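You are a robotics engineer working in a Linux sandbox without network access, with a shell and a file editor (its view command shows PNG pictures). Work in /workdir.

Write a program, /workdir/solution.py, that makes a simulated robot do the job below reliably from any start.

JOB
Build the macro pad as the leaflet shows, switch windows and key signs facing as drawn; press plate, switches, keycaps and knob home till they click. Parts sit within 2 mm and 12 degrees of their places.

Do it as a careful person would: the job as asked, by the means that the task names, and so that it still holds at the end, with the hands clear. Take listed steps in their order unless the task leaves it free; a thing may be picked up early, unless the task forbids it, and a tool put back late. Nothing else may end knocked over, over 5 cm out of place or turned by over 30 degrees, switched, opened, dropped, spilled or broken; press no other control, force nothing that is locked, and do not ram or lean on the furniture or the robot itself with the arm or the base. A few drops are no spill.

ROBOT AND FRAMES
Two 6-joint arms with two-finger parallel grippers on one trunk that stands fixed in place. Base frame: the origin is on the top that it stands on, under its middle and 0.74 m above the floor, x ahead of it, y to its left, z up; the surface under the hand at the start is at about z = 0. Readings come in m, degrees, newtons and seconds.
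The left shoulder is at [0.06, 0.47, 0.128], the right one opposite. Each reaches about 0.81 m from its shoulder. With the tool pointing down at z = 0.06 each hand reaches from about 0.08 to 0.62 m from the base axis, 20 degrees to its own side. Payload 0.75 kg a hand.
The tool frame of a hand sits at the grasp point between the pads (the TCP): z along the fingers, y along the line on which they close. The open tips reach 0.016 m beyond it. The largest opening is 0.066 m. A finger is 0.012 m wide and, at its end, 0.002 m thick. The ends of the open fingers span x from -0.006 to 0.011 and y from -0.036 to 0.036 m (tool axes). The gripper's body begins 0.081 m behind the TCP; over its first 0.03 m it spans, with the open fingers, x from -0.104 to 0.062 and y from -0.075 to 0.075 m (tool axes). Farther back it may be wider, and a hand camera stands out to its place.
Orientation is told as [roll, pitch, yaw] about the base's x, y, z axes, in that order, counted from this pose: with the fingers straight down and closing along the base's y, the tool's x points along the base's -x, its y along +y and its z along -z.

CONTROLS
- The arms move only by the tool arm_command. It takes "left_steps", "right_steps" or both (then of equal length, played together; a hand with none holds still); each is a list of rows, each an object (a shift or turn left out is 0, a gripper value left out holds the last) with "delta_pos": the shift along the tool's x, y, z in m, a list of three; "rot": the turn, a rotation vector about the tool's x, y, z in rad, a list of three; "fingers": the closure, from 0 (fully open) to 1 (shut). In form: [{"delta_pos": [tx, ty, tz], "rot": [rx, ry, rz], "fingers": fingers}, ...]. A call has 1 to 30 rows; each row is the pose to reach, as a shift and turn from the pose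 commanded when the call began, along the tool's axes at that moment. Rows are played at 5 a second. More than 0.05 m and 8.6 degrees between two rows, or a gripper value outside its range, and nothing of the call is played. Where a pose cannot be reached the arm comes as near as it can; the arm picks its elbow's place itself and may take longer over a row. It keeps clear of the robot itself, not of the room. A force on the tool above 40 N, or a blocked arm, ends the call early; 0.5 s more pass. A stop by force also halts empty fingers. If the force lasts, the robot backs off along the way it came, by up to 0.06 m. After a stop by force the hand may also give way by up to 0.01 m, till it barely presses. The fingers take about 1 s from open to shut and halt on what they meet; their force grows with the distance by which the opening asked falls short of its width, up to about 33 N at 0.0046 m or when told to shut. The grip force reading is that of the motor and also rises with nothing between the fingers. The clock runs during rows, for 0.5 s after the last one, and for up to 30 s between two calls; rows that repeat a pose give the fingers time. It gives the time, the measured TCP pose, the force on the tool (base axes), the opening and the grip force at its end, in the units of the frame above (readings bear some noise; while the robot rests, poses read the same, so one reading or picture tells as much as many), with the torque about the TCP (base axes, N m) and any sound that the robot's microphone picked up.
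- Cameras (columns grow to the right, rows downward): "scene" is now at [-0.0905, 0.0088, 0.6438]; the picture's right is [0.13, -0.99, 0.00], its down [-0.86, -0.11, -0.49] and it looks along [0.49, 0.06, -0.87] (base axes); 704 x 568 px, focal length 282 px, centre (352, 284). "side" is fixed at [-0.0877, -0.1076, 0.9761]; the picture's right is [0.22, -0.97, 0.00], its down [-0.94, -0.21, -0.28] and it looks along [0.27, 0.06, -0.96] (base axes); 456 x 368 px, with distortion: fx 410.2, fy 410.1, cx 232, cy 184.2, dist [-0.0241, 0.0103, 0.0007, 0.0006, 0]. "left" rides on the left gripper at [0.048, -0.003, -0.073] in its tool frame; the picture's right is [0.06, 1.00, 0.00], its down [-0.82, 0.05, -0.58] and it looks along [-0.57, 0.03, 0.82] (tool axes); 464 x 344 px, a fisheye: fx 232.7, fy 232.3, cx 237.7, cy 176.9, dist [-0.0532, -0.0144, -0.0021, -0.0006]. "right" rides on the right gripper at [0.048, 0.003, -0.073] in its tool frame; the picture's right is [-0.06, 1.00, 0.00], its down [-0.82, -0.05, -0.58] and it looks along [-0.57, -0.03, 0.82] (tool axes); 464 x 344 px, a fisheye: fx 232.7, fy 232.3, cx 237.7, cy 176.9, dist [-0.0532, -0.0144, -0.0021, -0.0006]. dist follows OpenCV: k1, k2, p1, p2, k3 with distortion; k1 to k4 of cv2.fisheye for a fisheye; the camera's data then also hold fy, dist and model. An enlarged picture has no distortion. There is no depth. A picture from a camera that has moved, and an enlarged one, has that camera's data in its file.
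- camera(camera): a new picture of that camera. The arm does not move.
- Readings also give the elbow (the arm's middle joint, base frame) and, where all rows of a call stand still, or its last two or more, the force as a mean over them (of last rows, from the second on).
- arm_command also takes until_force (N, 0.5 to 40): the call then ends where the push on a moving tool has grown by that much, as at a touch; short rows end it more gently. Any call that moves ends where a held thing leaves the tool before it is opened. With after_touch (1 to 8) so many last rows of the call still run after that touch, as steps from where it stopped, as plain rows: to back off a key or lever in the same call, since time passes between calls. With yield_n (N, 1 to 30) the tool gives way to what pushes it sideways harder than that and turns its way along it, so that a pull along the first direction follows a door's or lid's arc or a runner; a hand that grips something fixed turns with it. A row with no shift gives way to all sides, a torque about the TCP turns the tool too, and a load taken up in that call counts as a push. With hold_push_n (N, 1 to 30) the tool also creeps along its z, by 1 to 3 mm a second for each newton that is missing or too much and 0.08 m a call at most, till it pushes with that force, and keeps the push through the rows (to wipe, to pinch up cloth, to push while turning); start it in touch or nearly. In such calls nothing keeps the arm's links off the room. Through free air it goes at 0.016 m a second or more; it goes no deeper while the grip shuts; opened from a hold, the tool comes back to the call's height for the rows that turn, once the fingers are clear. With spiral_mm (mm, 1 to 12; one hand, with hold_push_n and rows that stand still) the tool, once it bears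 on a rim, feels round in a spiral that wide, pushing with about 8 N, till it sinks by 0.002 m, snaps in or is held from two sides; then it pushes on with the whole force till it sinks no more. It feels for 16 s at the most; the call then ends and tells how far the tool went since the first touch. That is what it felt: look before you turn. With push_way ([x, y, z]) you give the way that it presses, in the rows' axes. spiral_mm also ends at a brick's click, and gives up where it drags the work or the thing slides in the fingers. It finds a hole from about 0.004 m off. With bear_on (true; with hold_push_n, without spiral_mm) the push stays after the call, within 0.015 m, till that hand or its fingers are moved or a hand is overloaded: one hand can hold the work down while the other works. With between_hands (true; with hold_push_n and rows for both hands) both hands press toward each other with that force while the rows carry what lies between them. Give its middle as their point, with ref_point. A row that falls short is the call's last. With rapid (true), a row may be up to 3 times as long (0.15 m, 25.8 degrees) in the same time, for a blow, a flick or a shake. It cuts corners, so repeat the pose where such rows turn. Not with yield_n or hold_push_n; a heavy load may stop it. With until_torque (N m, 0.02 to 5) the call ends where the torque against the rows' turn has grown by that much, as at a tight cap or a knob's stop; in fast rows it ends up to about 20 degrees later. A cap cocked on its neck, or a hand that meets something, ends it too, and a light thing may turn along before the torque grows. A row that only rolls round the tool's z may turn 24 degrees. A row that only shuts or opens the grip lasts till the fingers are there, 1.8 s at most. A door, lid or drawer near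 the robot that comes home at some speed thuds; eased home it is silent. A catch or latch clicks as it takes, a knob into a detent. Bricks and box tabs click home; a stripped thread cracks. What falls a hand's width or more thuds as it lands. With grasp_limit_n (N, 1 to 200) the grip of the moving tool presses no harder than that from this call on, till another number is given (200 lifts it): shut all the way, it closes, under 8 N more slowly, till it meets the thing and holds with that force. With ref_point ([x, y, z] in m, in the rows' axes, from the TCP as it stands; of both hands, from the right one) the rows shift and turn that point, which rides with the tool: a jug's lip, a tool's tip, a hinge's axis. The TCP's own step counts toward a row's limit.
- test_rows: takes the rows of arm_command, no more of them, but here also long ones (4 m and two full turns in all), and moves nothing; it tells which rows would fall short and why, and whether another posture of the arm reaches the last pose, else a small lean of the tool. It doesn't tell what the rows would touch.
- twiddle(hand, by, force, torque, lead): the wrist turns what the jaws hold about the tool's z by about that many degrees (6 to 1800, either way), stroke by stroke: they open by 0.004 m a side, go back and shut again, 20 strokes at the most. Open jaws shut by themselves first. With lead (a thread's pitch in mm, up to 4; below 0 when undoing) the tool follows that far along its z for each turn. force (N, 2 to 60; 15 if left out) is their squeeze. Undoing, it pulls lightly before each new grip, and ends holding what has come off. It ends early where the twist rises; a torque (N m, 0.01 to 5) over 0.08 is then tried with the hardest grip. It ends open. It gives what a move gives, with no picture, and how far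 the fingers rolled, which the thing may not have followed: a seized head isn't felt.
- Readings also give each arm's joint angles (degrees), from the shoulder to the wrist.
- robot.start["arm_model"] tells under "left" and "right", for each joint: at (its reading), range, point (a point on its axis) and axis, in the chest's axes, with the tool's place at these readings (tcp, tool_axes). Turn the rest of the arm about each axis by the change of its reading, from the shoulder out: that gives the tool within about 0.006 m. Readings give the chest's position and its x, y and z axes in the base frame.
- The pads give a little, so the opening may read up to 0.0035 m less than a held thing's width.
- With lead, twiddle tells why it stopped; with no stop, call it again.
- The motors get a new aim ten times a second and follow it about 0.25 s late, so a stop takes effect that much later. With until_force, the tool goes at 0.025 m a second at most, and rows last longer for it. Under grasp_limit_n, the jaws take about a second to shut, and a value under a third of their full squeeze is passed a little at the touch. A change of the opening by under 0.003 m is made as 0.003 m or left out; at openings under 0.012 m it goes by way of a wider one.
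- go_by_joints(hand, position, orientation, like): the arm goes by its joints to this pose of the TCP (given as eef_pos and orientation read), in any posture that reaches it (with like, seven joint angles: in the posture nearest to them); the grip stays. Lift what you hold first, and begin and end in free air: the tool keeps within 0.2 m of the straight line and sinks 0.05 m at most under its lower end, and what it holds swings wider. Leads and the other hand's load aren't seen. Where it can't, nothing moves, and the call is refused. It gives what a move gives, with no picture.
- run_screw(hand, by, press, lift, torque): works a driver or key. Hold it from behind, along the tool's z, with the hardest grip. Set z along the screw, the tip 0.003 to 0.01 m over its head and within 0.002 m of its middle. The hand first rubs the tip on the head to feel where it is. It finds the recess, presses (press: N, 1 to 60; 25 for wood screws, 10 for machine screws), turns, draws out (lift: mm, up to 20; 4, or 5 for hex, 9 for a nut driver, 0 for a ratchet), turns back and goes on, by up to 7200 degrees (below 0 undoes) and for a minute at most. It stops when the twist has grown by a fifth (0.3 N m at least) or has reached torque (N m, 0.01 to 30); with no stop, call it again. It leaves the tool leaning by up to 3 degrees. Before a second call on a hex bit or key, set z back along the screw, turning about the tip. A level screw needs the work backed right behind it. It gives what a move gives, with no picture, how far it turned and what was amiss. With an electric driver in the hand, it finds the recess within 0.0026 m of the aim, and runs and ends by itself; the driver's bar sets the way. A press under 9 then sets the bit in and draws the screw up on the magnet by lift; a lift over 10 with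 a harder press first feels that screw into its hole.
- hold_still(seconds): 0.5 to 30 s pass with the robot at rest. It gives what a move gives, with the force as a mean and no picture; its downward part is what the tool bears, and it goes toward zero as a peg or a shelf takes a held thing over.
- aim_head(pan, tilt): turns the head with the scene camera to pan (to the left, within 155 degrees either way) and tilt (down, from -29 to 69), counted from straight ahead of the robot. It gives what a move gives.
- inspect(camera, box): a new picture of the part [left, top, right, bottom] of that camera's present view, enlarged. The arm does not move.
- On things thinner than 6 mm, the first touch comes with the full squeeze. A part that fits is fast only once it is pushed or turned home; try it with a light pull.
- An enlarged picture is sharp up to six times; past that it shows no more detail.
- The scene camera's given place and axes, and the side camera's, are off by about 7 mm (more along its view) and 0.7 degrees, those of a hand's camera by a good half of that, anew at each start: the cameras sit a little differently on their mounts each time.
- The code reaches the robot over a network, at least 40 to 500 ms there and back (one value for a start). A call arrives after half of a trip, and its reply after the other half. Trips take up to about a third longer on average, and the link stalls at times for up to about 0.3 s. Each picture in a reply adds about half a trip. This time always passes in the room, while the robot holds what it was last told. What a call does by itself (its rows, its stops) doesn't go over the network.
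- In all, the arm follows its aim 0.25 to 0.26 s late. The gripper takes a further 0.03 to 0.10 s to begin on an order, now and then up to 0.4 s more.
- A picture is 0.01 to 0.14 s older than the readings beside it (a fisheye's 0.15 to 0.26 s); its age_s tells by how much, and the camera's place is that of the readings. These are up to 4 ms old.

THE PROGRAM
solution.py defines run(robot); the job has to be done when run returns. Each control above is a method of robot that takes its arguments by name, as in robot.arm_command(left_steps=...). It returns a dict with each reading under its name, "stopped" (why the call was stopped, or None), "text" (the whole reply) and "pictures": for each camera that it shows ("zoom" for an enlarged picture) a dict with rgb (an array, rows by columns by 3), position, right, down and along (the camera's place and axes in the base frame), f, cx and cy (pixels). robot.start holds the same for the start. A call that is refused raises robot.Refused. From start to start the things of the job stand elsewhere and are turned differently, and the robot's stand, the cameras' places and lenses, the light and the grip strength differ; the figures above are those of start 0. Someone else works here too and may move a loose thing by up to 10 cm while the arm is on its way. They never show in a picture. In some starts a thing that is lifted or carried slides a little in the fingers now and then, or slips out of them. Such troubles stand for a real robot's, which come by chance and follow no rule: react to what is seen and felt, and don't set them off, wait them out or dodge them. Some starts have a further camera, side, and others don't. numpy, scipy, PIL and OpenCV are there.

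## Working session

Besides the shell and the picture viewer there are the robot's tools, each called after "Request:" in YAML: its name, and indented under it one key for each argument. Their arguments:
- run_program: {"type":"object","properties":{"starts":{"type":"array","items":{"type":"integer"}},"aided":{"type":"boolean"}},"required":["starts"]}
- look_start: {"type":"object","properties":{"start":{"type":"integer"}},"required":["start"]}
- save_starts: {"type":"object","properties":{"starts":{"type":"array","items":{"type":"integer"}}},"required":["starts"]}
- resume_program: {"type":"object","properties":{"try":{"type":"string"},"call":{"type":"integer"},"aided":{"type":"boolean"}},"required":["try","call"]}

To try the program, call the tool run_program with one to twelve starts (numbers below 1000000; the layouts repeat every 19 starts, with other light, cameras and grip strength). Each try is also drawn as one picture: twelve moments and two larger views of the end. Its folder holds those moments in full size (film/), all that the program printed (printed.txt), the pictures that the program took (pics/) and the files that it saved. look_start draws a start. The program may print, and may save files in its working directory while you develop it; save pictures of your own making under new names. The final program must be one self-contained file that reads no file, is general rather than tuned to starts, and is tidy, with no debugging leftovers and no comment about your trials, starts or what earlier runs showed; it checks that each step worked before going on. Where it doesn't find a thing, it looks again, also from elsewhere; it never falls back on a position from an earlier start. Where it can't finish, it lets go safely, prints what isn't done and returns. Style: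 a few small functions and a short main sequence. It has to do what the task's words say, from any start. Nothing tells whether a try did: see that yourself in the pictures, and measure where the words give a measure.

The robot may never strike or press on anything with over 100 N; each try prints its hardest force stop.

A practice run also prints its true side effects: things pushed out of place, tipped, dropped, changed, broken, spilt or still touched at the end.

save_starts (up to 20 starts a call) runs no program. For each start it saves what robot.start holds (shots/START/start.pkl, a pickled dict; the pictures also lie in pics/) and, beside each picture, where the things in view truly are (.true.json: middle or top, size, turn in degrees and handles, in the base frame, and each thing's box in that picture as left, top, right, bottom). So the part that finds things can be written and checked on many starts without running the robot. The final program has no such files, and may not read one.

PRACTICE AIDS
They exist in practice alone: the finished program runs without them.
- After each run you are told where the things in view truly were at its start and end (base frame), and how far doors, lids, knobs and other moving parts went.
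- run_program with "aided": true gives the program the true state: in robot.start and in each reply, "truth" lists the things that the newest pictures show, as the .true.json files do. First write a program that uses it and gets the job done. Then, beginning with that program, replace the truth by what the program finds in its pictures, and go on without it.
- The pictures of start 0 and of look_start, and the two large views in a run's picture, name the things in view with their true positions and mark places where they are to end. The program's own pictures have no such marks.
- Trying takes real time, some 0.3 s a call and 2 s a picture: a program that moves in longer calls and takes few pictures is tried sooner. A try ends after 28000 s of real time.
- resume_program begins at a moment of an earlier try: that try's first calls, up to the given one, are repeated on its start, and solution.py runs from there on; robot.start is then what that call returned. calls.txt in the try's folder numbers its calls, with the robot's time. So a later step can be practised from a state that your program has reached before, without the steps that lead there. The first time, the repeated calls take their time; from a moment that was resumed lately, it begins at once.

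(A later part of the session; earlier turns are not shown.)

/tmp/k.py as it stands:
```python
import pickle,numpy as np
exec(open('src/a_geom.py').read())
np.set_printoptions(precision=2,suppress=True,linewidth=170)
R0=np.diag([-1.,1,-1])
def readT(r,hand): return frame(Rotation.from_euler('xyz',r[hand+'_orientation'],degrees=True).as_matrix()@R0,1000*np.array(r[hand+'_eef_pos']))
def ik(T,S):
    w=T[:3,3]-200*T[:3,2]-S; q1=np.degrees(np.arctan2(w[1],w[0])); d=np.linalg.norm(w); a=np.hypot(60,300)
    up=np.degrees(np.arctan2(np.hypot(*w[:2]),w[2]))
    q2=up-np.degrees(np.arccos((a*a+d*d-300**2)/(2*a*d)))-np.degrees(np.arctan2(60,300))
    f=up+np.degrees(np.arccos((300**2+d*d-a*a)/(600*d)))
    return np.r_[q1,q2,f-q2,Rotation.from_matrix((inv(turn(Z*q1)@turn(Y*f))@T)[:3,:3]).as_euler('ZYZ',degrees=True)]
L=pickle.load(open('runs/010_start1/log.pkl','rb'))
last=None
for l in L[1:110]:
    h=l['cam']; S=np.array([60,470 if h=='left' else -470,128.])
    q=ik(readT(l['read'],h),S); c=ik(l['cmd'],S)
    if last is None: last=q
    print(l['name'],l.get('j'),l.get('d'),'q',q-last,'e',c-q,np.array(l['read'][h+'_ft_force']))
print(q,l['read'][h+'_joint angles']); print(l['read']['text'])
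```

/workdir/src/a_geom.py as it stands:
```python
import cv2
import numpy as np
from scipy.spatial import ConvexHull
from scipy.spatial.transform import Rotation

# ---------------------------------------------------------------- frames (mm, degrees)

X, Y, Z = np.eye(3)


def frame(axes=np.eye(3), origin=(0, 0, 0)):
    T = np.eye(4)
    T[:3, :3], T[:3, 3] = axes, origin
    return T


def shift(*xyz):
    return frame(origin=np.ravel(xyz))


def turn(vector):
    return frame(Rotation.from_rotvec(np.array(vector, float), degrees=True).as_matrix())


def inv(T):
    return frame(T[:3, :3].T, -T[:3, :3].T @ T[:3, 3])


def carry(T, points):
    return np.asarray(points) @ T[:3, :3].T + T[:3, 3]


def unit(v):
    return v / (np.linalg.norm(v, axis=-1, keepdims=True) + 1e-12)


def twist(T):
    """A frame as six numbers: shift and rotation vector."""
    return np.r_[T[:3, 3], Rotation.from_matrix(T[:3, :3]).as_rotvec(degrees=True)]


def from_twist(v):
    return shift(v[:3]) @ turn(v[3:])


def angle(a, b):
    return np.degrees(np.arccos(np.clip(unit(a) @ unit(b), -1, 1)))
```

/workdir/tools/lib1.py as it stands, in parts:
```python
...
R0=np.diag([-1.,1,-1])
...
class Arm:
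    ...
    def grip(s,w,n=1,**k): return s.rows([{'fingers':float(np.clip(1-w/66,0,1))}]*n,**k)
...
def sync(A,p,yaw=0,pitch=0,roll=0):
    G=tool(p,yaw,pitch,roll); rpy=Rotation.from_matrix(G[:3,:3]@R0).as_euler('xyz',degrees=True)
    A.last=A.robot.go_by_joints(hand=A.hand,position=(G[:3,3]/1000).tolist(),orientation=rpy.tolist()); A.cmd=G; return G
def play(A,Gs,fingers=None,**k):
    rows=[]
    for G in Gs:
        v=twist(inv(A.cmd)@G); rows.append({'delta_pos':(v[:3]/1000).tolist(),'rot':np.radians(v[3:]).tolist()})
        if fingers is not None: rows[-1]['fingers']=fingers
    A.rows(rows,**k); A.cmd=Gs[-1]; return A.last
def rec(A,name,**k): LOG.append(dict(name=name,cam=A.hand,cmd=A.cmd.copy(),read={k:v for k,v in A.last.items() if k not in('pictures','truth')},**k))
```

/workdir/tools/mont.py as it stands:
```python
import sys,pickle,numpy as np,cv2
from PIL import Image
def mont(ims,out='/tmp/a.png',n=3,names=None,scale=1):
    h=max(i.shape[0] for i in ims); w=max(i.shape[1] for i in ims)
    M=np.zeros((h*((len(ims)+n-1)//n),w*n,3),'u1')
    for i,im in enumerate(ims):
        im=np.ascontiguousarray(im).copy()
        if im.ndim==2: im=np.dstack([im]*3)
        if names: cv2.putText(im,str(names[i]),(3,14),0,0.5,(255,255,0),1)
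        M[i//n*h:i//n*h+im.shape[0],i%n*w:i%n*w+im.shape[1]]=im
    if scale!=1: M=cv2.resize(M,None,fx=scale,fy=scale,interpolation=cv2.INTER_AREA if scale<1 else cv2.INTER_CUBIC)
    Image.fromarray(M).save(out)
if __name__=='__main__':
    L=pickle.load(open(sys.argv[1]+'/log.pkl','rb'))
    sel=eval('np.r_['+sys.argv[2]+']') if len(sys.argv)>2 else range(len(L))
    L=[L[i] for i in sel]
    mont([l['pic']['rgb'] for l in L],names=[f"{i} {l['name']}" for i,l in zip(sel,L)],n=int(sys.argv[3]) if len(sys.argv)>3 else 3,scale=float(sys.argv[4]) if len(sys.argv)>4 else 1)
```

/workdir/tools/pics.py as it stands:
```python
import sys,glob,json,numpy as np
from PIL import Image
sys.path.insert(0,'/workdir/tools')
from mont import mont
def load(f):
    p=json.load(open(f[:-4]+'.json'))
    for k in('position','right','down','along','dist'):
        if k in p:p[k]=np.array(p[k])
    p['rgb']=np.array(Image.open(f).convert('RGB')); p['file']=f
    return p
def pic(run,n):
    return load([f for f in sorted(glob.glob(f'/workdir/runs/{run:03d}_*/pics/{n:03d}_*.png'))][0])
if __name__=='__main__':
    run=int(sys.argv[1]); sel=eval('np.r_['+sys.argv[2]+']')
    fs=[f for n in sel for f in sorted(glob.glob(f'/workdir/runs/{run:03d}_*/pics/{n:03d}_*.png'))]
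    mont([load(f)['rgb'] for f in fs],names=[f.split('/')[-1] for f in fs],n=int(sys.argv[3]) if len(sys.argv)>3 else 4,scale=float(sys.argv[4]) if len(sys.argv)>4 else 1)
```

```bash
cd /workdir && export OMP_NUM_THREADS=1 && sed -i '/^last=None/,$d' /tmp/k.py && cat >> /tmp/k.py <<'E'
def fk(q,S):
    T=shift(S)@turn(Z*q[0])@turn(Y*q[1])@shift(60,0,300)@turn(Y*q[2])@shift(0,0,300)@turn(Z*q[3])@turn(Y*q[4])@turn(Z*q[5])@shift(0,0,200); return T
last=None
for l in L[1:107]:
    h=l['cam']; S=np.array([60,470 if h=='left' else -470,128.])
    T=readT(l['read'],h); q=ik(T,S); c=ik(l['cmd'],S); j=np.array(l['read'][h+'_joint angles'])[[0,1,3,4,5,6]]*[-1,1,1,-1,1,-1]
    if last is None: last=j; T0=T; Rr=turn(Z*q[0])[:3,:3]
    if l.get('j') in(None,1,4,5): print(l.get('j'),l.get('d'),'j',j-last,'e',c-j,'rtz',(T[:3,3]-T0[:3,3])@Rr,'fk-',(fk(j,S)[:3,3]-T[:3,3])@Rr)
E
python /tmp/k.py | sed 's/  */ /g'
```

```text
None None j [0. 0. 0. 0. 0. 0.] e [ 0.03 -0.32 0.02 0. -0.31 0.33] rtz [0. 0. 0.] fk- [ 0.08 -0.14 -0.15]
None None j [ 0. 0.1 0.1 0. -0.1 0. ] e [ 0.03 -0.42 -0.08 0. -0.21 0.33] rtz [-0.25 0.37 -0.4 ] fk- [ 0.06 -0.52 -1.02]
None None j [ 0. 0.1 0.1 0.1 -0.1 0. ] e [ 0.03 -0.42 -0.08 -0.1 -0.21 0.33] rtz [-0.61 0.34 -1.5 ] fk- [ 0.42 -0.16 0.08]
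None None j [ 0. 0.2 0.2 0.1 -0.2 0. ] e [ 0.03 -0.52 -0.18 -0.1 -0.11 0.33] rtz [-0.8 0.22 -2.3 ] fk- [ 0.32 -0.04 -0.39]
1 0.5 j [ 0.2 0.6 0.5 0.1 -0.3 0.3] e [-0.17 -0.42 -0.48 -0.1 -0.01 0.03] rtz [-2.27 2.08 -6.6 ] fk- [ 0.14 -0.35 -0.65]
1 1 j [ 0.2 1.1 0.5 0. -0.3 0.3] e [-0.17 -0.42 -0.48 0. -0.01 0.03] rtz [ -2.61 1.47 -10.5 ] fk- [-0.04 -0.07 -0.62]
1 1.5 j [ 0.2 1.8 0.5 0. -0.3 0.5] e [-0.17 -0.62 -0.48 0. -0.01 -0.17] rtz [ -3.5 1.74 -15.5 ] fk- [ 0.06 -0.34 -1.04]
1 2 j [ 0.1 2.2 0.4 0.1 -0.3 0.4] e [-0.07 -0.52 -0.38 -0.1 -0.01 -0.07] rtz [ -3.84 1.13 -18.3 ] fk- [ 0.49 -0.17 -0.87]
1 1.6 j [ 0.1 2.2 0.4 0.1 -0.2 0.3] e [-0.07 -0.92 -0.38 -0.1 -0.11 0.03] rtz [ -3.75 1.08 -18.3 ] fk- [ 0.05 -0.13 -0.85]
1 1.2 j [ 0.1 2.2 0.4 0.1 -0.2 0.3] e [-0.07 -1.32 -0.38 -0.1 -0.11 0.03] rtz [ -3.66 1.03 -18.1 ] fk- [-0.04 -0.08 -1.05]
1 0.8 j [ 0.1 2.2 0.3 0.1 -0.1 0.3] e [-0.07 -1.72 -0.28 -0.1 -0.21 0.03] rtz [ -4.11 1.06 -17.9 ] fk- [ 0.62 -0.1 -0.77]
1 0.4 j [0. 2.1 0.3 0.2 0. 0.1] e [ 0.03 -2.02 -0.28 -0.2 -0.31 0.23] rtz [ -3.94 -0.07 -17.6 ] fk- [ 0.22 0.58 -0.28]
1 0 j [ 0. 1.6 0.3 0.2 -0.1 0.1] e [ 0.03 -1.92 -0.28 -0.2 -0.21 0.23] rtz [ -3.31 0.03 -13.8 ] fk- [ 0.52 0.48 -0.22]
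1 -0.5 j [ 0. 1.2 0.3 0.2 -0.3 0.1] e [ 0.03 -2.02 -0.28 -0.2 -0.01 0.23] rtz [ -2.01 0.1 -10.3 ] fk- [ 0.35 0.41 -0.65]
1 -1 j [ 0. 0.5 0.3 0.2 -0.3 0.1] e [ 0.03 -1.82 -0.28 -0.2 -0.01 0.23] rtz [-1.02 0.23 -4.6 ] fk- [ 0.07 0.28 -0.91]
1 -2 j [ 0. -0.5 0.3 0.1 -0.3 0.1] e [ 0.03 -1.82 -0.28 -0.1 -0.01 0.23] rtz [-0.09 0.05 2.3 ] fk- [ 0.05 0.13 -0.03]
1 -1.6 j [ 0. -0.5 0.3 0.2 -0.3 0.1] e [ 0.03 -1.42 -0.28 -0.2 -0.01 0.23] rtz [-0.09 0.05 2.5 ] fk- [ 0.05 0.46 -0.23]
1 -1.2 j [ 0. -0.5 0.3 0.2 -0.2 0.1] e [ 0.03 -1.02 -0.28 -0.2 -0.11 0.23] rtz [-0.53 0.07 2.7 ] fk- [ 0.14 0.44 -0.42]
1 -0.8 j [ 0. -0.5 0.3 0.2 -0.5 0.1] e [ 0.03 -0.62 -0.28 -0.2 0.19 0.23] rtz [ 0.45 -0.02 2.7 ] fk- [ 0.21 0.53 -0.43]
1 -0.4 j [ 0. -0.2 0.3 0. -0.5 0.2] e [ 0.03 -0.52 -0.28 -0. 0.19 0.13] rtz [-0.01 -0.22 0.6 ] fk- [ 0.41 0.08 -0.67]
1 0 j [ 0. 0.4 0.3 0. -0.2 0.2] e [ 0.03 -0.72 -0.28 0. -0.11 0.13] rtz [-1.36 -0.38 -4.2 ] fk- [ 0.16 0.24 -0.53]
4 0.5 j [0.1 0.6 0.2 0. 0. 0.4] e [-0.07 -0.92 -0.18 0. 0.19 -0.07] rtz [-1.65 0.13 -4.9 ] fk- [ 0.1 0.51 -0.89]
4 1 j [0.1 0.6 0.2 0. 0.9 0.4] e [-0.07 -0.92 -0.18 0. -0.21 -0.07] rtz [-5.17 0.39 -5. ] fk- [ 0.48 0.24 -0.68]
4 1.5 j [0.1 0.6 0.2 0.1 1.1 0.3] e [-0.07 -0.92 -0.18 -0.1 0.1 0.03] rtz [-5.7 0.69 -5. ] fk- [ 0.31 0.27 -0.65]
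4 2 j [0.1 0.6 0.2 0. 1.5 0.4] e [-0.07 -0.91 -0.18 0. 0.2 -0.07] rtz [-7.16 0.13 -5.1 ] fk- [ 0.37 0.49 -0.49]
4 1.6 j [0.1 0.6 0.2 0. 1.5 0.4] e [-0.07 -0.92 -0.18 0. -0.2 -0.07] rtz [-7.29 0.1 -5.1 ] fk- [ 0.51 0.53 -0.49]
4 1.2 j [0.1 0.6 0.3 0. 0.8 0.4] e [-0.07 -0.92 -0.28 0. 0.09 -0.07] rtz [-4.96 0.16 -5.3 ] fk- [ 0.08 0.47 -0.87]
4 0.8 j [0.1 0.6 0.3 0. 0.8 0.4] e [-0.07 -0.92 -0.28 0. -0.31 -0.07] rtz [-4.96 0.16 -5.4 ] fk- [ 0.08 0.47 -0.77]
4 0.4 j [0.1 0.6 0.3 0. 0.3 0.4] e [-0.07 -0.92 -0.28 0. -0.21 -0.07] rtz [-3.49 0.13 -5.3 ] fk- [ 0.35 0.5 -0.93]
4 0 j [ 0.1 0.6 0.3 0. -0.3 0.4] e [-0.07 -0.92 -0.28 0. -0.01 -0.07] rtz [-1.34 0.07 -5.5 ] fk- [ 0.3 0.57 -0.79]
4 -0.5 j [ 0.1 0.6 0.3 0. -0.7 0.4] e [-0.07 -0.92 -0.28 -0. -0.11 -0.07] rtz [ 0.19 0.13 -5.4 ] fk- [ 0.17 0.51 -0.91]
4 -1 j [ 0.1 0.6 0.3 0. -1.2 0.4] e [-0.07 -0.92 -0.28 -0. -0.11 -0.07] rtz [ 1.85 0.22 -5.5 ] fk- [ 0.25 0.42 -0.83]
4 -2 j [ 0.1 0.6 0.3 0. -1.8 0.4] e [-0.07 -0.92 -0.27 -0. -0.51 -0.07] rtz [ 4.04 0.25 -5.4 ] fk- [ 0.15 0.39 -0.93]
4 -1.6 j [ 0.1 0.6 0.3 0. -1.9 0.5] e [-0.07 -0.92 -0.27 -0. -0.01 -0.17] rtz [ 4.63 0.26 -5.3 ] fk- [-0.09 0.38 -1.03]
4 -1.2 j [ 0.1 0.6 0.3 0.1 -1.6 0.5] e [-0.07 -0.92 -0.28 -0.1 0.09 -0.17] rtz [ 3.61 0.49 -5.3 ] fk- [-0.11 0.47 -1.03]
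4 -0.8 j [ 0.1 0.6 0.3 0.2 -1.5 0.5] e [-0.07 -0.92 -0.28 -0.2 0.39 -0.17] rtz [ 2.86 0.8 -5.5 ] fk- [ 0.28 0.49 -0.83]
4 -0.4 j [ 0.1 0.6 0.3 0. -1. 0.5] e [-0.07 -0.92 -0.28 -0. 0.29 -0.17] rtz [ 0.83 0.45 -5.4 ] fk- [ 0.57 0.19 -0.92]
4 0 j [ 0.1 0.6 0.3 0.1 -0.7 0.5] e [-0.07 -0.92 -0.28 -0.1 0.39 -0.17] rtz [-0. 0.81 -5.4 ] fk- [ 0.36 0.16 -0.91]
5 0.5 j [ 0.1 0.6 0.3 0.2 -0.4 0.1] e [-0.07 -0.92 -0.28 -0.2 0.09 -0.27] rtz [-1.03 0.81 -5.6 ] fk- [ 0.34 0.47 -0.69]
5 1 j [ 0.1 0.6 0.3 0.2 -0.4 -0.2] e [-0.07 -0.92 -0.28 -0.2 0.09 -0.47] rtz [-1.12 0.86 -5.6 ] fk- [ 0.42 0.43 -0.69]
5 1.5 j [ 0.1 0.6 0.3 0.2 -0.4 -1.1] e [-0.07 -0.92 -0.28 -0.2 0.09 -0.07] rtz [-1.26 0.82 -5.7 ] fk- [ 0.56 0.46 -0.59]
5 2 j [ 0.1 0.6 0.3 0.2 -0.4 -1.3] e [-0.07 -0.92 -0.28 -0.2 0.09 -0.37] rtz [-1.26 0.82 -5.8 ] fk- [ 0.56 0.46 -0.49]
5 1.6 j [ 0.1 0.5 0.4 0.2 -0.4 -1.3] e [-0.07 -0.82 -0.38 -0.2 0.09 0.03] rtz [-1.39 0.79 -5.8 ] fk- [ 0.25 0.5 -0.2 ]
5 1.2 j [ 0.1 0.5 0.4 0.2 -0.4 -0.9] e [-0.07 -0.82 -0.38 -0.2 0.09 0.03] rtz [-1.48 0.84 -5.9 ] fk- [ 0.34 0.45 -0.1 ]
5 0.8 j [ 0.1 0.5 0.4 0.2 -0.4 -0.5] e [-0.07 -0.82 -0.38 -0.2 0.09 0.03] rtz [-1.53 0.75 -5.9 ] fk- [ 0.39 0.54 -0.1 ]
5 0.4 j [ 0.1 0.5 0.4 0.2 -0.4 0. ] e [-0.07 -0.82 -0.38 -0.2 0.09 -0.07] rtz [-1.62 0.8 -5.9 ] fk- [ 0.48 0.49 -0.1 ]
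5 0 j [ 0.1 0.5 0.4 0.2 -0.4 0.4] e [-0.07 -0.82 -0.38 -0.2 0.09 -0.07] rtz [-1.48 0.84 -5.8 ] fk- [ 0.34 0.45 -0.2 ]
5 -0.5 j [ 0.1 0.5 0.4 0.2 -0.4 0.7] e [-0.07 -0.82 -0.38 -0.2 0.09 0.13] rtz [-1.48 0.84 -5.8 ] fk- [ 0.34 0.45 -0.2 ]
5 -1 j [ 0.1 0.5 0.4 0.2 -0.4 1.1] e [-0.07 -0.82 -0.38 -0.2 0.09 0.23] rtz [-1.39 0.79 -5.8 ] fk- [ 0.25 0.5 -0.2 ]
5 -2 j [ 0.1 0.5 0.3 0.2 -0.4 2.3] e [-0.07 -0.82 -0.28 -0.2 0.09 0.03] rtz [-1.39 0.79 -5.7 ] fk- [0.8 0.5 0.18]
5 -1.6 j [ 0.1 0.5 0.3 0.1 -0.4 2. ] e [-0.07 -0.82 -0.28 -0.1 0.09 -0.07] rtz [-1.39 0.79 -5.7 ] fk- [0.8 0.17 0.18]
5 -1.2 j [ 0.1 0.5 0.3 0.1 -0.4 1.7] e [-0.07 -0.82 -0.28 -0.1 0.09 -0.17] rtz [-1.44 0.7 -5.7 ] fk- [0.84 0.26 0.18]
5 -0.8 j [ 0.1 0.5 0.3 0.1 -0.4 1.3] e [-0.07 -0.82 -0.28 -0.1 0.09 -0.17] rtz [-1.44 0.7 -5.7 ] fk- [0.84 0.26 0.18]
5 -0.4 j [ 0.1 0.5 0.3 0.1 -0.4 1. ] e [-0.07 -0.82 -0.28 -0.1 0.09 -0.27] rtz [-1.36 0.65 -5.6 ] fk- [0.76 0.31 0.08]
5 0 j [ 0.1 0.5 0.3 0.1 -0.4 0.7] e [-0.07 -0.82 -0.28 -0.1 0.09 -0.37] rtz [-1.44 0.7 -5.6 ] fk- [0.84 0.26 0.08]
```

```bash
cd /workdir && cat > /tmp/e.py <<'E'
def main(robot):
    L=Arm(robot,'left'); R=Arm(robot,'right')
    sync(R,[300,-420,150])
    A=L; G=sync(A,[130,120,60],0); A.last=robot.hold_still(seconds=10); rec(A,'sync')
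    for name,v in (('zero',np.zeros(6)),('z.01',[0,0,.01,0,0,0]),('z.1',[0,0,.1,0,0,0]),('z.4',[0,0,.4,0,0,0]),('z1',[0,0,1,0,0,0]),('z2',[0,0,2,0,0,0]),('rx.02',[0,0,0,.02,0,0]),('rz1',[0,0,0,0,0,1.])):
        for i in range(8):
            play(A,[G@from_twist(np.array(v)*(1-i%2))]); rec(A,name)
            A.last=robot.hold_still(seconds=1); rec(A,name+' hold')
    # staircase of small steps
    for ax in (0,1):
        for i in list(range(1,16))+list(range(14,-1,-1)):
            v=np.zeros(6); v[3+ax]=.06*i
            play(A,[G@shift(0,0,-200)@from_twist(v)@shift(0,0,200)]); rec(A,'stair%d'%ax,d=i)
    A.grip(0)
    for z in list(range(20,-45,-4))+list(range(-40,25,4)):
        H=G.copy(); H[2,3]=z; play(A,[H]*3); rec(A,'press',d=z)
        if A.last['stopped']: print(A.last['stopped']); break
    sync(A,[130,120,80],0)
E
cat src/a_geom.py tools/lib1.py /tmp/e.py > solution.py; python - <<'E'
import json
for n in (1,):
    for t in json.load(open(f'/workdir/shots/{n}/pics/000_scene.true.json'))['things']: print(t['name'],t['centre'],t['tilt'])
E
```

```text
green circuit board [0.178, 0.251, 0.02] 7
brass switch plate [0.35, 0.245, 0.018] 0
red pad switch [0.361, 0.052, 0.019] 0
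red pad switch [0.434, 0.133, 0.009] 0
red pad switch [0.41, -0.068, 0.019] 0
red pad switch [0.405, -0.308, 0.008] 105
blue pad switch [0.41, -0.105, 0.019] 0
blue pad switch [0.334, -0.063, 0.019] 0
blue pad switch [0.378, -0.043, 0.019] 0
blue pad switch [0.321, -0.172, 0.017] 123
white pad keycap [0.222, 0.097, 0.016] 0
green pad keycap [0.17, -0.143, 0.006] 180
teal pad keycap [0.162, -0.286, 0.006] 0
purple pad keycap [0.122, -0.094, 0.006] 0
red pad keycap [0.301, -0.298, 0.006] 0
yellow pad keycap [0.21, -0.19, 0.016] 0
```

Request:
run_program:
  starts: [1]

```text
start 1: the program ran to its end; ended at 245 s after 198 calls; force stops 1, the hardest at 49 N; side effects: none; picture: runs/011_start1/film.png
truly, at the start (base frame, m): green circuit board middle [0.178, 0.251, 0.02], turned -161.0 degrees; brass switch plate middle [0.35, 0.245, 0.018], turned -90.0 degrees; red pad switch middle [0.361, 0.052, 0.019], turned -53.0 degrees; red pad switch middle [0.434, 0.133, 0.009], turned -47.0 degrees; red pad switch middle [0.41, -0.068, 0.019], turned -98.0 degrees; red pad switch middle [0.405, -0.308, 0.008], turned 7.0 degrees; blue pad switch middle [0.41, -0.105, 0.019], turned 162.0 degrees; blue pad switch middle [0.334, -0.063, 0.019], turned 62.0 degrees; blue pad switch middle [0.378, -0.043, 0.019], turned 152.0 degrees; blue pad switch middle [0.321, -0.172, 0.017], turned -10.0 degrees; white pad keycap middle [0.222, 0.097, 0.016], turned -90.0 degrees; green pad keycap middle [0.17, -0.143, 0.006], turned -78.0 degrees; teal pad keycap middle [0.162, -0.286, 0.006], turned -145.0 degrees; purple pad keycap middle [0.122, -0.094, 0.006], turned -178.0 degrees; red pad keycap middle [0.301, -0.298, 0.006], turned -131.0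 degrees; yellow pad keycap middle [0.21, -0.19, 0.016], turned -159.0 degrees
truly, at the end (base frame, m): green circuit board middle [0.178, 0.251, 0.02], turned -161.0 degrees; brass switch plate middle [0.35, 0.245, 0.018], turned -90.0 degrees; red pad switch middle [0.361, 0.052, 0.019], turned -53.0 degrees; red pad switch middle [0.434, 0.133, 0.009], turned -47.0 degrees; red pad switch middle [0.41, -0.068, 0.019], turned -98.0 degrees; red pad switch middle [0.405, -0.308, 0.008], turned 7.0 degrees; blue pad switch middle [0.41, -0.105, 0.019], turned 162.0 degrees; blue pad switch middle [0.334, -0.063, 0.019], turned 62.0 degrees; blue pad switch middle [0.378, -0.043, 0.019], turned 152.0 degrees; blue pad switch middle [0.321, -0.172, 0.017], turned -10.0 degrees; white pad keycap middle [0.222, 0.097, 0.016], turned -90.0 degrees; green pad keycap middle [0.17, -0.143, 0.006], turned -78.0 degrees; teal pad keycap middle [0.162, -0.286, 0.006], turned -145.0 degrees; purple pad keycap middle [0.122, -0.094, 0.006], turned -178.0 degrees; red pad keycap middle [0.301, -0.298, 0.006], turned -131.0 degrees; yellow pad keycap middle [0.21, -0.19, 0.016], turned -159.0 degrees
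stopped in row 2 (left hand): the force on the tool passed its limit at 49 N (the readings are from after the stop); the commanded pose is now the measured one
```

```bash
cd /workdir && export OMP_NUM_THREADS=1 && sed -i '/^last=None/,$d' /tmp/k.py && sed -i 's/010_start1/011_start1/' /tmp/k.py && cat >> /tmp/k.py <<'E'
last=None
for l in L:
    h=l['cam']; S=np.array([60,470 if h=='left' else -470,128.])
    T=readT(l['read'],h); q=ik(T,S); c=ik(l['cmd'],S); j=np.array(l['read'][h+'_joint angles'])[[0,1,3,4,5,6]]*[-1,1,1,-1,1,-1]
    if last is None: last=j; T0=T; Rr=turn(Z*q[0])[:3,:3]; print(j)
    F=np.array(l['read'].get(h+'_mean force',l['read'][h+'_ft_force']))@Rr
    if 'hold' in l['name'] or l['name']=='press': print(l['name'],l.get('d',''),'e',c-j,'rtz',((T[:3,3]-T0[:3,3])@Rr).round(1),'F',F.round(1))
for n in('stair0','stair1'):
    print(n,[tuple(((readT(l['read'],h)[:3,3]-T0[:3,3])@Rr).round(1)[:2].tolist()) for l in L if l['name']==n])
E
python /tmp/k.py | sed 's/  */ /g'
```

```text
[-78.5 9.4 113.6 -0.1 58.7 -78.4]
zero hold e [-0.19 -1.31 -0.1 0.1 -0.2 -0.29] rtz [-0. -0.1 0.2] F [ 2.5 0.3 -0.9]
zero hold e [-0.19 -1.31 -0.1 0.1 -0.1 -0.29] rtz [-0. -0.2 0.3] F [ 2.2 0.2 -0.9]
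zero hold e [-0.19 -1.21 -0.1 0.1 -0.1 -0.29] rtz [-0. -0.2 0.5] F [ 2. 0. -0.8]
zero hold e [-0.09 -1.21 -0.1 0.1 -0.1 -0.29] rtz [ 0.2 -0.2 0.7] F [ 1.9 0.1 -0.6]
zero hold e [-0.09 -1.21 -0.2 0.1 -0.1 -0.29] rtz [ 0.2 -0.2 0.9] F [ 1.3 -0.1 -0.7]
zero hold e [-0.09 -1.11 -0.2 0.1 -0.1 -0.29] rtz [ 0.2 -0.2 1. ] F [ 1.4 -0.1 -0.7]
zero hold e [-0.09 -1.11 -0.2 0.1 -0.1 -0.29] rtz [ 0.1 -0.3 1.1] F [ 1.2 -0.1 -0.4]
zero hold e [-0.09 -1.11 -0.2 0.1 -0.1 -0.29] rtz [ 0.2 -0.4 1.1] F [ 1.1 0.2 -0.4]
z.01 hold e [-0.09 -1.11 -0.19 0.1 -0.1 -0.29] rtz [ 0.2 -0.4 1.2] F [ 0.9 0.2 -0.6]
z.01 hold e [-0.09 -1.11 -0.2 0.1 -0.1 -0.29] rtz [ 0.2 -0.4 1.3] F [ 1. 0.2 -0.6]
z.01 hold e [-0.09 -1.01 -0.19 0.1 -0.1 -0.29] rtz [ 0.2 -0.5 1.4] F [ 1.2 0.2 -0.4]
z.01 hold e [-0.09 -1.01 -0.2 0.1 -0.1 -0.29] rtz [ 0.3 -0.5 1.5] F [ 0.6 -0. -0.2]
z.01 hold e [-0.09 -1.01 -0.19 0.1 -0.1 -0.29] rtz [ 0.3 -0.5 1.6] F [ 0.6 -0.1 -0.6]
z.01 hold e [-0.09 -1.01 -0.2 0.1 -0.1 -0.29] rtz [ 0.3 -0.5 1.6] F [ 0.7 -0. -0.6]
z.01 hold e [-0.09 -1.01 -0.19 0.1 -0.1 -0.29] rtz [ 0.3 -0.6 1.9] F [ 0.8 -0. -0.1]
z.01 hold e [-0.09 -1.01 -0.2 0.1 -0.1 -0.29] rtz [ 0.4 -0.7 2. ] F [ 0.4 0.6 -0.4]
z.1 hold e [-0.09 -1. -0.19 0.1 -0.12 -0.29] rtz [ 0.4 -0.7 2.1] F [ 0.5 0.1 -0.4]
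z.1 hold e [-0.09 -0.91 -0.2 0.1 -0.1 -0.29] rtz [ 0.4 -0.7 2.1] F [ 0.3 0. -0.3]
z.1 hold e [-0.09 -0.9 -0.19 0.1 -0.12 -0.29] rtz [ 0.3 -0.7 2.1] F [ 1.1 -0.1 -0.1]
z.1 hold e [-0.09 -0.91 -0.2 0.1 0. -0.29] rtz [ 0.3 -0.7 2.1] F [ 1.1 -0. 0.1]
z.1 hold e [-0.09 -0.9 -0.19 0.1 -0.02 -0.29] rtz [ 0.2 -0.6 2.1] F [ 0.7 -0.1 -0.3]
z.1 hold e [-0.09 -0.91 -0.3 0.1 0. -0.29] rtz [ 0.2 -0.6 2.2] F [ 0.7 -0.2 -0.2]
z.1 hold e [-0.09 -0.9 -0.29 0.1 -0.02 -0.29] rtz [ 0.2 -0.6 2.2] F [ 0.7 -0.1 0. ]
z.1 hold e [-0.09 -0.91 -0.3 0.1 0. -0.29] rtz [ 0.1 -0.6 2.2] F [ 0.6 -0. -0.2]
z.4 hold e [-0.09 -0.87 -0.26 0.1 -0.07 -0.19] rtz [ 0.2 -0.6 2.3] F [-0.3 0.1 -0.3]
z.4 hold e [-0.09 -0.91 -0.2 0.1 0. -0.19] rtz [ 0.3 -0.8 2.4] F [-0.2 0.2 -0.3]
z.4 hold e [-0.09 -0.87 -0.16 0.1 -0.07 -0.19] rtz [ 0.4 -0.8 2.4] F [-0.2 0.2 -0.4]
z.4 hold e [-0.09 -0.91 -0.2 0.1 0. -0.19] rtz [-0. -0.5 2.4] F [ 1.1 0.3 -0.2]
z.4 hold e [ 0.01 -0.77 -0.26 0.1 -0.07 -0.19] rtz [-0.1 -0.6 2.5] F [ 0.7 -0.1 -0.3]
z.4 hold e [ 0.01 -0.81 -0.3 0.1 0. -0.19] rtz [-0.2 -0.6 2.5] F [ 0.8 0.1 -0.4]
z.4 hold e [-0.09 -0.77 -0.26 0.1 -0.07 -0.19] rtz [-0.2 -0.6 2.5] F [ 0.6 0.1 -0.3]
z.4 hold e [-0.09 -0.81 -0.3 0.1 0. -0.19] rtz [-0.2 -0.6 2.5] F [ 0.5 0. -0.4]
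z1 hold e [-0.09 -0.71 -0.21 0.1 -0.08 -0.19] rtz [ 0.1 -0.5 2.5] F [-0.5 -0. 1.1]
z1 hold e [-0.09 -0.81 -0.2 0.1 0.1 -0.19] rtz [ 0.3 -0.6 2.5] F [-1.4 0. 0.2]
z1 hold e [ 0.01 -0.81 -0.11 0.1 -0.08 -0.19] rtz [ 0.5 -0.5 2.5] F [-1.3 -0. 0.1]
z1 hold e [-0.09 -0.91 -0.2 0.1 0. -0.19] rtz [ 0.5 -0.5 2.6] F [-0.5 -0.1 -0.4]
z1 hold e [ 0.01 -0.81 -0.11 0.1 -0.18 -0.19] rtz [ 0.4 -0.6 2.6] F [0.2 0.2 0.2]
z1 hold e [ 0.01 -0.91 -0.2 0.1 0. -0.19] rtz [ 0.4 -0.6 2.6] F [-0.3 -0.2 -0.4]
z1 hold e [ 0.01 -0.81 -0.11 0.1 -0.18 -0.19] rtz [ 0.4 -0.6 2.6] F [0.1 0. 0.2]
z1 hold e [ 0.01 -0.91 -0.2 0.1 0. -0.19] rtz [ 0.4 -0.6 2.6] F [ 0.1 -0. -0.6]
z2 hold e [-0.09 -0.71 -0.03 0.1 -0.27 -0.19] rtz [ 0.4 -0.5 2.5] F [ 0.4 -0.2 0.9]
z2 hold e [-0.09 -0.91 -0.2 0.1 0.1 -0.19] rtz [ 0.4 -0.5 2.5] F [-0.1 -0.1 -0.4]
z2 hold e [ 0.01 -0.71 -0.03 0.1 -0.27 -0.19] rtz [ 0.4 -0.6 2.4] F [0.6 0. 1. ]
z2 hold e [ 0.01 -0.91 -0.2 0.1 0.1 -0.19] rtz [ 0.4 -0.6 2.4] F [-0.2 0.1 -0.4]
z2 hold e [ 0.01 -0.71 -0.03 0.1 -0.27 -0.19] rtz [ 0.4 -0.6 2.4] F [-0.1 0. 0.3]
z2 hold e [-0.09 -0.91 -0.2 0.1 0.1 -0.19] rtz [ 0.4 -0.5 2.5] F [-0.1 -0.1 -0.4]
z2 hold e [-0.09 -0.71 -0.03 0.1 -0.27 -0.19] rtz [ 0.4 -0.5 2.3] F [0.5 0.1 0.8]
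z2 hold e [-0.09 -0.91 -0.2 0.1 0. -0.19] rtz [-0. -0.5 2.5] F [-0.1 -0.2 -0.8]
rx.02 hold e [-0.09 -0.92 -0.18 0.1 -0.12 -0.19] rtz [-0. -0.5 2.7] F [-0.1 0. -1. ]
rx.02 hold e [-0.09 -0.81 -0.2 0.1 -0.1 -0.19] rtz [ 0.1 -0.5 2.8] F [ 0.1 -0.1 -0.8]
rx.02 hold e [-0.09 -0.82 -0.18 0.1 -0.12 -0.19] rtz [ 0.1 -0.4 2.9] F [ 0.1 0.1 -0.8]
rx.02 hold e [-0.09 -0.81 -0.2 0.1 -0.1 -0.19] rtz [ 0.1 -0.4 3. ] F [-0. -0.1 -0.4]
rx.02 hold e [-0.09 -0.82 -0.18 0.1 -0.22 -0.19] rtz [ 0.4 -0.8 3.2] F [ 0.1 -0.2 -0.6]
rx.02 hold e [-0.09 -0.81 -0.2 0.1 -0.1 -0.19] rtz [ 0.4 -0.8 3.2] F [0.6 0. 0.4]
rx.02 hold e [-0.09 -0.82 -0.18 0.1 -0.12 -0.19] rtz [ 0.3 -0.8 3.1] F [ 0.7 -0.2 0.5]
rx.02 hold e [-0.09 -0.81 -0.2 0.1 -0.1 -0.19] rtz [ 0.3 -0.8 3. ] F [0.5 0.2 0.3]
rz1 hold e [-0.09 -0.81 -0.2 -0.1 -0.1 0.31] rtz [ 0.2 -0.2 2.9] F [1. 0.3 0.6]
rz1 hold e [-0.09 -0.81 -0.2 0.1 -0.1 -0.59] rtz [ 0.1 -0.7 2.9] F [ 0.3 0.1 -0.5]
rz1 hold e [-0.09 -0.81 -0.3 -0.1 -0.1 0.41] rtz [ 0.1 -0.2 2.9] F [ 0.8 -0. -0. ]
rz1 hold e [-0.09 -0.81 -0.3 0.1 -0.1 -0.39] rtz [-0.1 -0.8 3. ] F [ 0.4 0.1 -0.6]
rz1 hold e [ 0.11 -0.81 -0.2 -0.1 -0.1 0.61] rtz [-0. -1.2 3.1] F [-0.2 0.2 -0.1]
rz1 hold e [ 0.11 -0.81 -0.2 0.1 -0.1 -0.29] rtz [ 0.2 -1.7 3.2] F [-1.8 -0.2 -0.5]
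rz1 hold e [ 0.11 -0.81 -0.2 -0.1 -0.1 0.61] rtz [ 0.2 -1.2 3.3] F [0.8 0. 0.1]
rz1 hold e [ 0.11 -0.81 -0.2 0. -0.1 -0.39] rtz [ 0.1 -1.5 3.3] F [ 0. -0.3 -0.4]
press 20 e [ 0.01 -0.27 -0.02 -0.1 0.08 -0.09] rtz [ 2.3 -0.3 -33. ] F [0.7 0.1 2. ]
press 16 e [ 0.01 -0.08 0.12 -0.1 -0.24 -0.09] rtz [ 2.4 -0.5 -35.4] F [-1.8 0.1 13. ]
press 12 e [ 0.01 0.52 0.14 -0.1 -0.76 -0.09] rtz [ 2.4 -0.5 -35.4] F [-7. 0.4 22.1]
press 8 e [ 0.01 1.03 0.25 -0.1 -1.28 -0.09] rtz [ 2.4 -0.5 -35.5] F [-12.5 0.7 33.9]
press 4 e [ 0.01 1.64 0.45 0.1 -1.8 -0.29] rtz [ 2.9 -0.8 -35.1] F [-0.8 -0.1 0.9]
stair0 [(0.1, -1.5), (0.1, -1.5), (0.2, -1.3), (0.2, -1.3), (0.3, -1.2), (2.3, -1.2), (2.2, -1.2), (2.2, -1.2), (2.2, -1.2), (2.2, -1.3), (2.2, -1.4), (2.2, -1.4), (2.3, -1.4), (3.8, -1.9), (3.7, -1.9), (3.6, -1.9), (3.6, -1.9), (3.4, -1.1), (3.4, -1.1), (2.4, -0.4), (2.4, -0.4), (2.3, -0.6), (2.3, -0.6), (2.2, -0.6), (2.1, -0.5), (1.6, -0.4), (1.5, -0.4), (0.1, -0.4), (0.2, -0.5), (0.2, -0.5)]
stair1 [(0.2, -0.5), (0.2, -0.5), (0.2, -0.5), (0.2, -0.5), (0.2, -0.5), (0.2, -0.5), (-0.2, -1.1), (-0.2, -1.6), (-0.0, -2.2), (-0.1, -2.2), (-0.1, -2.2), (-0.1, -2.2), (-0.2, -2.3), (-0.6, -3.4), (-0.6, -3.4), (-0.6, -3.4), (-0.6, -3.4), (-0.5, -3.1), (-0.5, -3.1), (-0.4, -3.1), (-0.5, -3.1), (-0.5, -3.1), (-0.5, -3.0), (-0.5, -3.0), (-0.2, -2.3), (-0.2, -1.1), (-0.2, -1.5), (-0.1, -1.5), (-0.1, -1.5), (0.0, -1.4)]
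```

```bash
cd /workdir && cat > /tmp/e.py <<'E'
def fk(q,S):
    return shift(S)@turn(Z*q[0])@turn(Y*q[1])@shift(60,0,300)@turn(Y*q[2])@shift(0,0,300)@turn(Z*q[3])@turn(Y*q[4])@turn(Z*q[5])@shift(0,0,200)
def goq(A,q):
    G=fk(q,[60,470,128]); rpy=Rotation.from_matrix(G[:3,:3]@R0).as_euler('xyz',degrees=True)
    A.last=A.robot.go_by_joints(hand=A.hand,position=(G[:3,3]/1000).tolist(),orientation=rpy.tolist()); A.cmd=G
def main(robot):
    L=Arm(robot,'left'); R=Arm(robot,'right')
    sync(R,[300,-420,150])
    A=L; q0=np.array([-78.5,11,113.6,0,55.4,-78.5]); goq(A,q0); A.last=robot.hold_still(seconds=10); rec(A,'sync'); print(A.last['text'])
    for j,st in ((4,.06),(3,.06),(0,.04),(5,.08),(2,.12),(1,-.2)):
        for i in list(range(1,13))+list(range(11,-1,-1)):
            q=q0.copy(); q[j]+=st*i
            goq(A,q); rec(A,'stair%d'%j,d=i)
    print(A.last['text'])
    sync(A,[130,120,80],0)
E
cat src/a_geom.py tools/lib1.py /tmp/e.py > solution.py
```

```text
(no output)
```

Request:
run_program:
  starts: [1]

```text
start 1: the program ran to its end; ended at 146 s after 148 calls; force stops 0; side effects: none; picture: runs/012_start1/film.png
truly, at the start (base frame, m): green circuit board middle [0.178, 0.251, 0.02], turned -161.0 degrees; brass switch plate middle [0.35, 0.245, 0.018], turned -90.0 degrees; red pad switch middle [0.361, 0.052, 0.019], turned -53.0 degrees; red pad switch middle [0.434, 0.133, 0.009], turned -47.0 degrees; red pad switch middle [0.41, -0.068, 0.019], turned -98.0 degrees; red pad switch middle [0.405, -0.308, 0.008], turned 7.0 degrees; blue pad switch middle [0.41, -0.105, 0.019], turned 162.0 degrees; blue pad switch middle [0.334, -0.063, 0.019], turned 62.0 degrees; blue pad switch middle [0.378, -0.043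, 0.019], turned 152.0 degrees; blue pad switch middle [0.321, -0.172, 0.017], turned -10.0 degrees; white pad keycap middle [0.222, 0.097, 0.016], turned -90.0 degrees; green pad keycap middle [0.17, -0.143, 0.006], turned -78.0 degrees; teal pad keycap middle [0.162, -0.286, 0.006], turned -145.0 degrees; purple pad keycap middle [0.122, -0.094, 0.006], turned -178.0 degrees; red pad keycap middle [0.301, -0.298, 0.006], turned -131.0 degrees; yellow pad keycap middle [0.21, -0.19, 0.016], turned -159.0 degrees
truly, at the end (base frame, m): green circuit board middle [0.178, 0.251, 0.02], turned -161.0 degrees; brass switch plate middle [0.35, 0.245, 0.018], turned -90.0 degrees; red pad switch middle [0.361, 0.052, 0.019], turned -53.0 degrees; red pad switch middle [0.434, 0.133, 0.009], turned -47.0 degrees; red pad switch middle [0.41, -0.068, 0.019], turned -98.0 degrees; red pad switch middle [0.405, -0.308, 0.008], turned 7.0 degrees; blue pad switch middle [0.41, -0.105, 0.019], turned 162.0 degrees; blue pad switch middle [0.334, -0.063, 0.019], turned 62.0 degrees; blue pad switch middle [0.378, -0.043, 0.019], turned 152.0 degrees; blue pad switch middle [0.321, -0.172, 0.017], turned -10.0 degrees; white pad keycap middle [0.222, 0.097, 0.016], turned -90.0 degrees; green pad keycap middle [0.17, -0.143, 0.006], turned -78.0 degrees; teal pad keycap middle [0.162, -0.286, 0.006], turned -145.0 degrees; purple pad keycap middle [0.122, -0.094, 0.006], turned -178.0 degrees; red pad keycap middle [0.301, -0.298, 0.006], turned -131.0 degrees; yellow pad keycap middle [0.21, -0.19, 0.016], turned -159.0 degrees
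time_s: 14.5
left_eef_pos: [0.1324, 0.1178, 0.0319]
left_orientation: [1.5, 0.3, 0.0]
left_ft_force: [0.4, -2.4, -0.9]
left_mean force: [0.9, -3.77, -1.2]
left_torque: [0.07, 0.03, -0.02]
left_gripper_width: 0.0661
left_gripper_force: 0.0
left_joint angles: [78.4, 12.4, 0.0, 113.7, 0.0, 55.5, 78.3]
left_elbow: [0.0851, 0.3502, 0.408]
right_eef_pos: [0.2983, -0.4198, 0.146]
right_orientation: [-0.2, 1.2, -0.1]
right_ft_force: [1.7, 0.4, 0.2]
right_mean force: [2.56, 0.7, 0.52]
right_torque: [-0.01, 0.06, -0.01]
right_gripper_width: 0.0661
right_gripper_force: 0.1
right_joint angles: [11.9, -18.6, 0.0, 125.2, 0.1, 74.7, 11.9]
right_elbow: [0.0212, -0.478, 0.431]
chest position: [-0.0, 0.0, 0.1281]
chest axes: [[1.0, 0.0, 0.0], [0.0, 1.0, 0.0], [0.0, 0.0, 1.0]]
head pan, tilt: [-2.8, 60.9]
time_s: 144.9
left_eef_pos: [0.1313, 0.1171, 0.037]
left_orientation: [0.7, 0.2, -0.2]
left_ft_force: [-1.8, 2.7, 0.7]
left_torque: [-0.1, 0.0, 0.02]
left_gripper_width: 0.0661
left_gripper_force: 0.0
left_joint angles: [78.5, 11.4, 0.0, 113.9, 0.2, 55.4, 78.2]
left_elbow: [0.0832, 0.3549, 0.41]
right_eef_pos: [0.2981, -0.4202, 0.1469]
right_orientation: [-0.2, 0.9, -0.1]
right_ft_force: [0.5, 1.1, -0.4]
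right_torque: [0.01, 0.04, -0.01]
right_gripper_width: 0.0661
right_gripper_force: 0.0
right_joint angles: [11.8, -19.0, 0.0, 125.4, 0.0, 74.6, 11.8]
right_elbow: [0.019, -0.4781, 0.4311]
chest position: [-0.0, 0.0, 0.1281]
chest axes: [[1.0, 0.0, 0.0], [0.0, 1.0, 0.0], [0.0, 0.0, 1.0]]
head pan, tilt: [-2.8, 60.9]
```

```bash
cd /workdir && export OMP_NUM_THREADS=1 && sed -i '/^last=None/,$d' /tmp/k.py && sed -i 's/011_start1/012_start1/' /tmp/k.py && cat >> /tmp/k.py <<'E'
h='left'; S=np.array([60,470,128.]); T0=readT(L[0]['read'],h); Rr=turn(Z*-78.5)[:3,:3]
for n in(4,3,0,5,2,1):
    M=[l for l in L if l['name']=='stair%d'%n]
    P=np.array([(readT(l['read'],h)[:3,3]-T0[:3,3])@Rr for l in M]); J=np.array([np.array(l['read'][h+'_joint angles'])[[0,1,3,4,5,6]]*[-1,1,1,-1,1,-1] for l in M]); C=np.array([ik(l['cmd'],S) for l in M])
    print('joint',n); 
    for k,nm in enumerate('rtz'): print(nm,' '.join('%.1f'%x for x in P[:,k]))
    print('e',' '.join('%.2f'%x for x in (C-J)[:,n]))
E
python /tmp/k.py | sed 's/  */ /g'
```

```text
joint 4
r -0.1 -0.1 -0.1 -0.1 -0.3 -0.4 -1.5 -1.5 -1.5 -1.5 -2.0 -2.0 -2.0 -2.1 -2.1 -1.9 -1.9 -1.9 -2.0 -1.9 -1.8 -1.7 -0.7 -0.7
t 0.0 0.0 0.0 0.0 -0.0 -0.0 -0.3 -0.3 -0.3 -0.4 -0.9 -0.9 -0.9 -0.9 -0.9 -0.9 -0.8 -0.8 -0.9 -0.9 -1.0 -1.0 -0.7 -0.7
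z 0.0 0.1 0.2 0.2 0.2 0.3 0.2 0.3 0.4 0.5 0.6 0.7 0.7 0.8 0.9 1.0 1.1 1.1 1.2 1.3 1.3 1.4 1.5 1.5
e -0.04 0.02 0.08 0.14 0.20 0.36 0.12 0.18 0.24 0.30 0.16 0.22 0.16 0.00 -0.06 -0.12 -0.08 -0.14 -0.20 -0.26 -0.32 -0.38 -0.24 -0.30
joint 3
r -0.6 -0.6 -0.5 -0.3 -0.3 -0.2 0.1 0.1 -0.0 -0.0 -0.1 -0.1 -0.1 -0.2 -0.2 -0.2 -0.2 -0.1 -0.1 -0.1 -0.1 -0.2 -0.5 -0.5
t -0.7 -0.7 -0.7 -0.6 -0.6 -0.7 -0.6 -0.6 -0.6 0.3 0.3 0.3 0.3 0.5 0.5 0.5 0.5 0.4 0.4 0.4 0.3 0.2 -0.2 -0.3
z 1.6 1.7 1.7 1.8 1.9 1.9 1.9 1.9 1.9 2.0 2.0 2.1 2.1 2.1 2.1 2.1 2.2 2.2 2.3 2.3 2.3 2.4 2.3 2.4
e 0.06 0.12 0.18 0.14 0.20 0.26 0.32 0.38 0.44 0.50 0.56 0.62 0.56 0.50 0.44 0.38 0.32 0.26 0.20 0.14 0.08 0.02 0.06 0.00
joint 0
r -0.4 -0.4 -0.3 -0.3 -0.2 -0.1 0.0 0.1 0.1 0.1 -0.1 -0.1 -0.1 -0.1 -0.1 -0.0 -0.0 0.1 0.1 0.1 0.2 0.2 0.3 0.3
t -0.3 -0.3 -0.4 -0.3 0.0 0.0 0.1 0.5 0.6 0.6 1.4 1.4 1.4 1.4 1.5 1.4 1.4 1.4 1.4 1.3 1.3 0.7 0.6 0.6
z 2.5 2.6 2.6 2.6 2.7 2.7 2.8 2.7 2.8 2.8 2.7 2.7 2.7 2.7 2.8 2.8 2.9 2.9 2.9 3.0 3.0 3.4 3.4 3.4
e -0.06 -0.02 0.02 0.06 0.10 0.04 0.08 0.02 0.06 0.10 0.04 0.08 0.04 -0.00 -0.04 -0.08 -0.12 -0.16 -0.20 -0.24 -0.28 -0.22 -0.26 -0.20
joint 5
r 0.3 0.3 0.3 0.3 0.4 0.4 0.4 0.2 0.2 0.3 0.3 0.4 0.4 0.3 0.3 0.2 0.2 0.1 0.1 0.1 0.0 0.0 0.0 0.0
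t 0.5 0.5 0.1 0.1 0.1 0.1 0.1 -0.5 -0.5 -0.5 -0.5 0.0 0.0 -0.5 -0.5 -0.5 -0.5 -0.5 -0.5 -0.0 0.0 -0.4 -0.4 -0.4
z 3.4 3.5 3.5 3.5 3.4 3.4 3.4 3.4 3.4 3.4 3.4 3.4 3.3 3.3 3.3 3.3 3.3 3.3 3.3 3.3 3.3 3.3 3.4 3.4
e -0.12 -0.04 0.04 0.12 0.20 0.28 0.36 -0.06 0.02 0.10 0.18 0.16 0.08 0.00 -0.08 -0.16 -0.24 -0.32 -0.40 0.12 0.04 0.06 -0.02 -0.10
joint 2
r 0.1 0.0 -0.6 -2.1 -3.0 -3.1 -3.4 -4.4 -5.8 -6.3 -7.1 -7.2 -7.3 -7.4 -7.9 -7.8 -7.6 -7.1 -6.9 -6.0 -5.5 -3.9 -2.7 -2.5
t -0.4 -0.9 -1.0 -0.8 -0.9 -0.9 -0.7 -0.6 -0.9 -0.9 -0.8 -0.9 -0.9 -0.8 -0.4 -0.4 -0.4 -0.4 -0.4 -0.3 -0.5 -0.5 -0.6 -0.5
z 3.4 3.3 2.3 0.9 1.1 1.1 0.9 0.2 -0.9 -1.4 -1.6 -1.6 -1.6 -1.7 -1.5 -1.5 -1.2 -1.2 -1.1 -0.3 0.0 0.7 1.5 1.7
e -0.08 0.04 -0.04 -0.22 -0.10 0.02 0.04 0.06 -0.12 -0.20 -0.08 0.04 -0.08 -0.20 -0.32 -0.44 -0.56 -0.58 -0.70 -0.62 -0.74 -0.66 -0.58 -0.60
joint 1
r -2.3 -1.7 -1.2 -1.1 -1.0 -0.5 -0.6 0.5 0.7 0.7 2.1 2.3 2.4 3.2 2.8 2.8 3.3 2.9 2.8 1.3 1.3 1.6 1.6 0.5
t -0.6 -0.8 -0.7 -0.7 -0.7 -0.7 -0.8 -0.6 -0.6 -1.0 -0.8 -0.9 -0.9 -1.0 -1.4 -1.4 -1.3 -1.4 -1.4 -1.5 -1.5 -1.1 -1.5 -1.2
z 1.8 2.4 2.3 2.4 2.7 4.5 5.1 7.8 8.3 9.2 12.1 13.0 13.2 13.3 13.3 13.4 13.3 13.3 13.2 10.4 10.2 9.0 7.9 5.1
e -1.00 -1.20 -1.30 -1.50 -1.70 -1.70 -1.80 -1.60 -1.70 -1.80 -1.50 -1.60 -1.40 -1.10 -0.90 -0.70 -0.50 -0.30 -0.10 -0.40 -0.20 -0.20 -0.20 -0.40
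```

```bash
cd /workdir && python tools/pics.py 7 7,8,13,14,20,21,27,28,34,35,41,42,48,49,55,60 4 1.0 && echo ok
```

```text
ok
```

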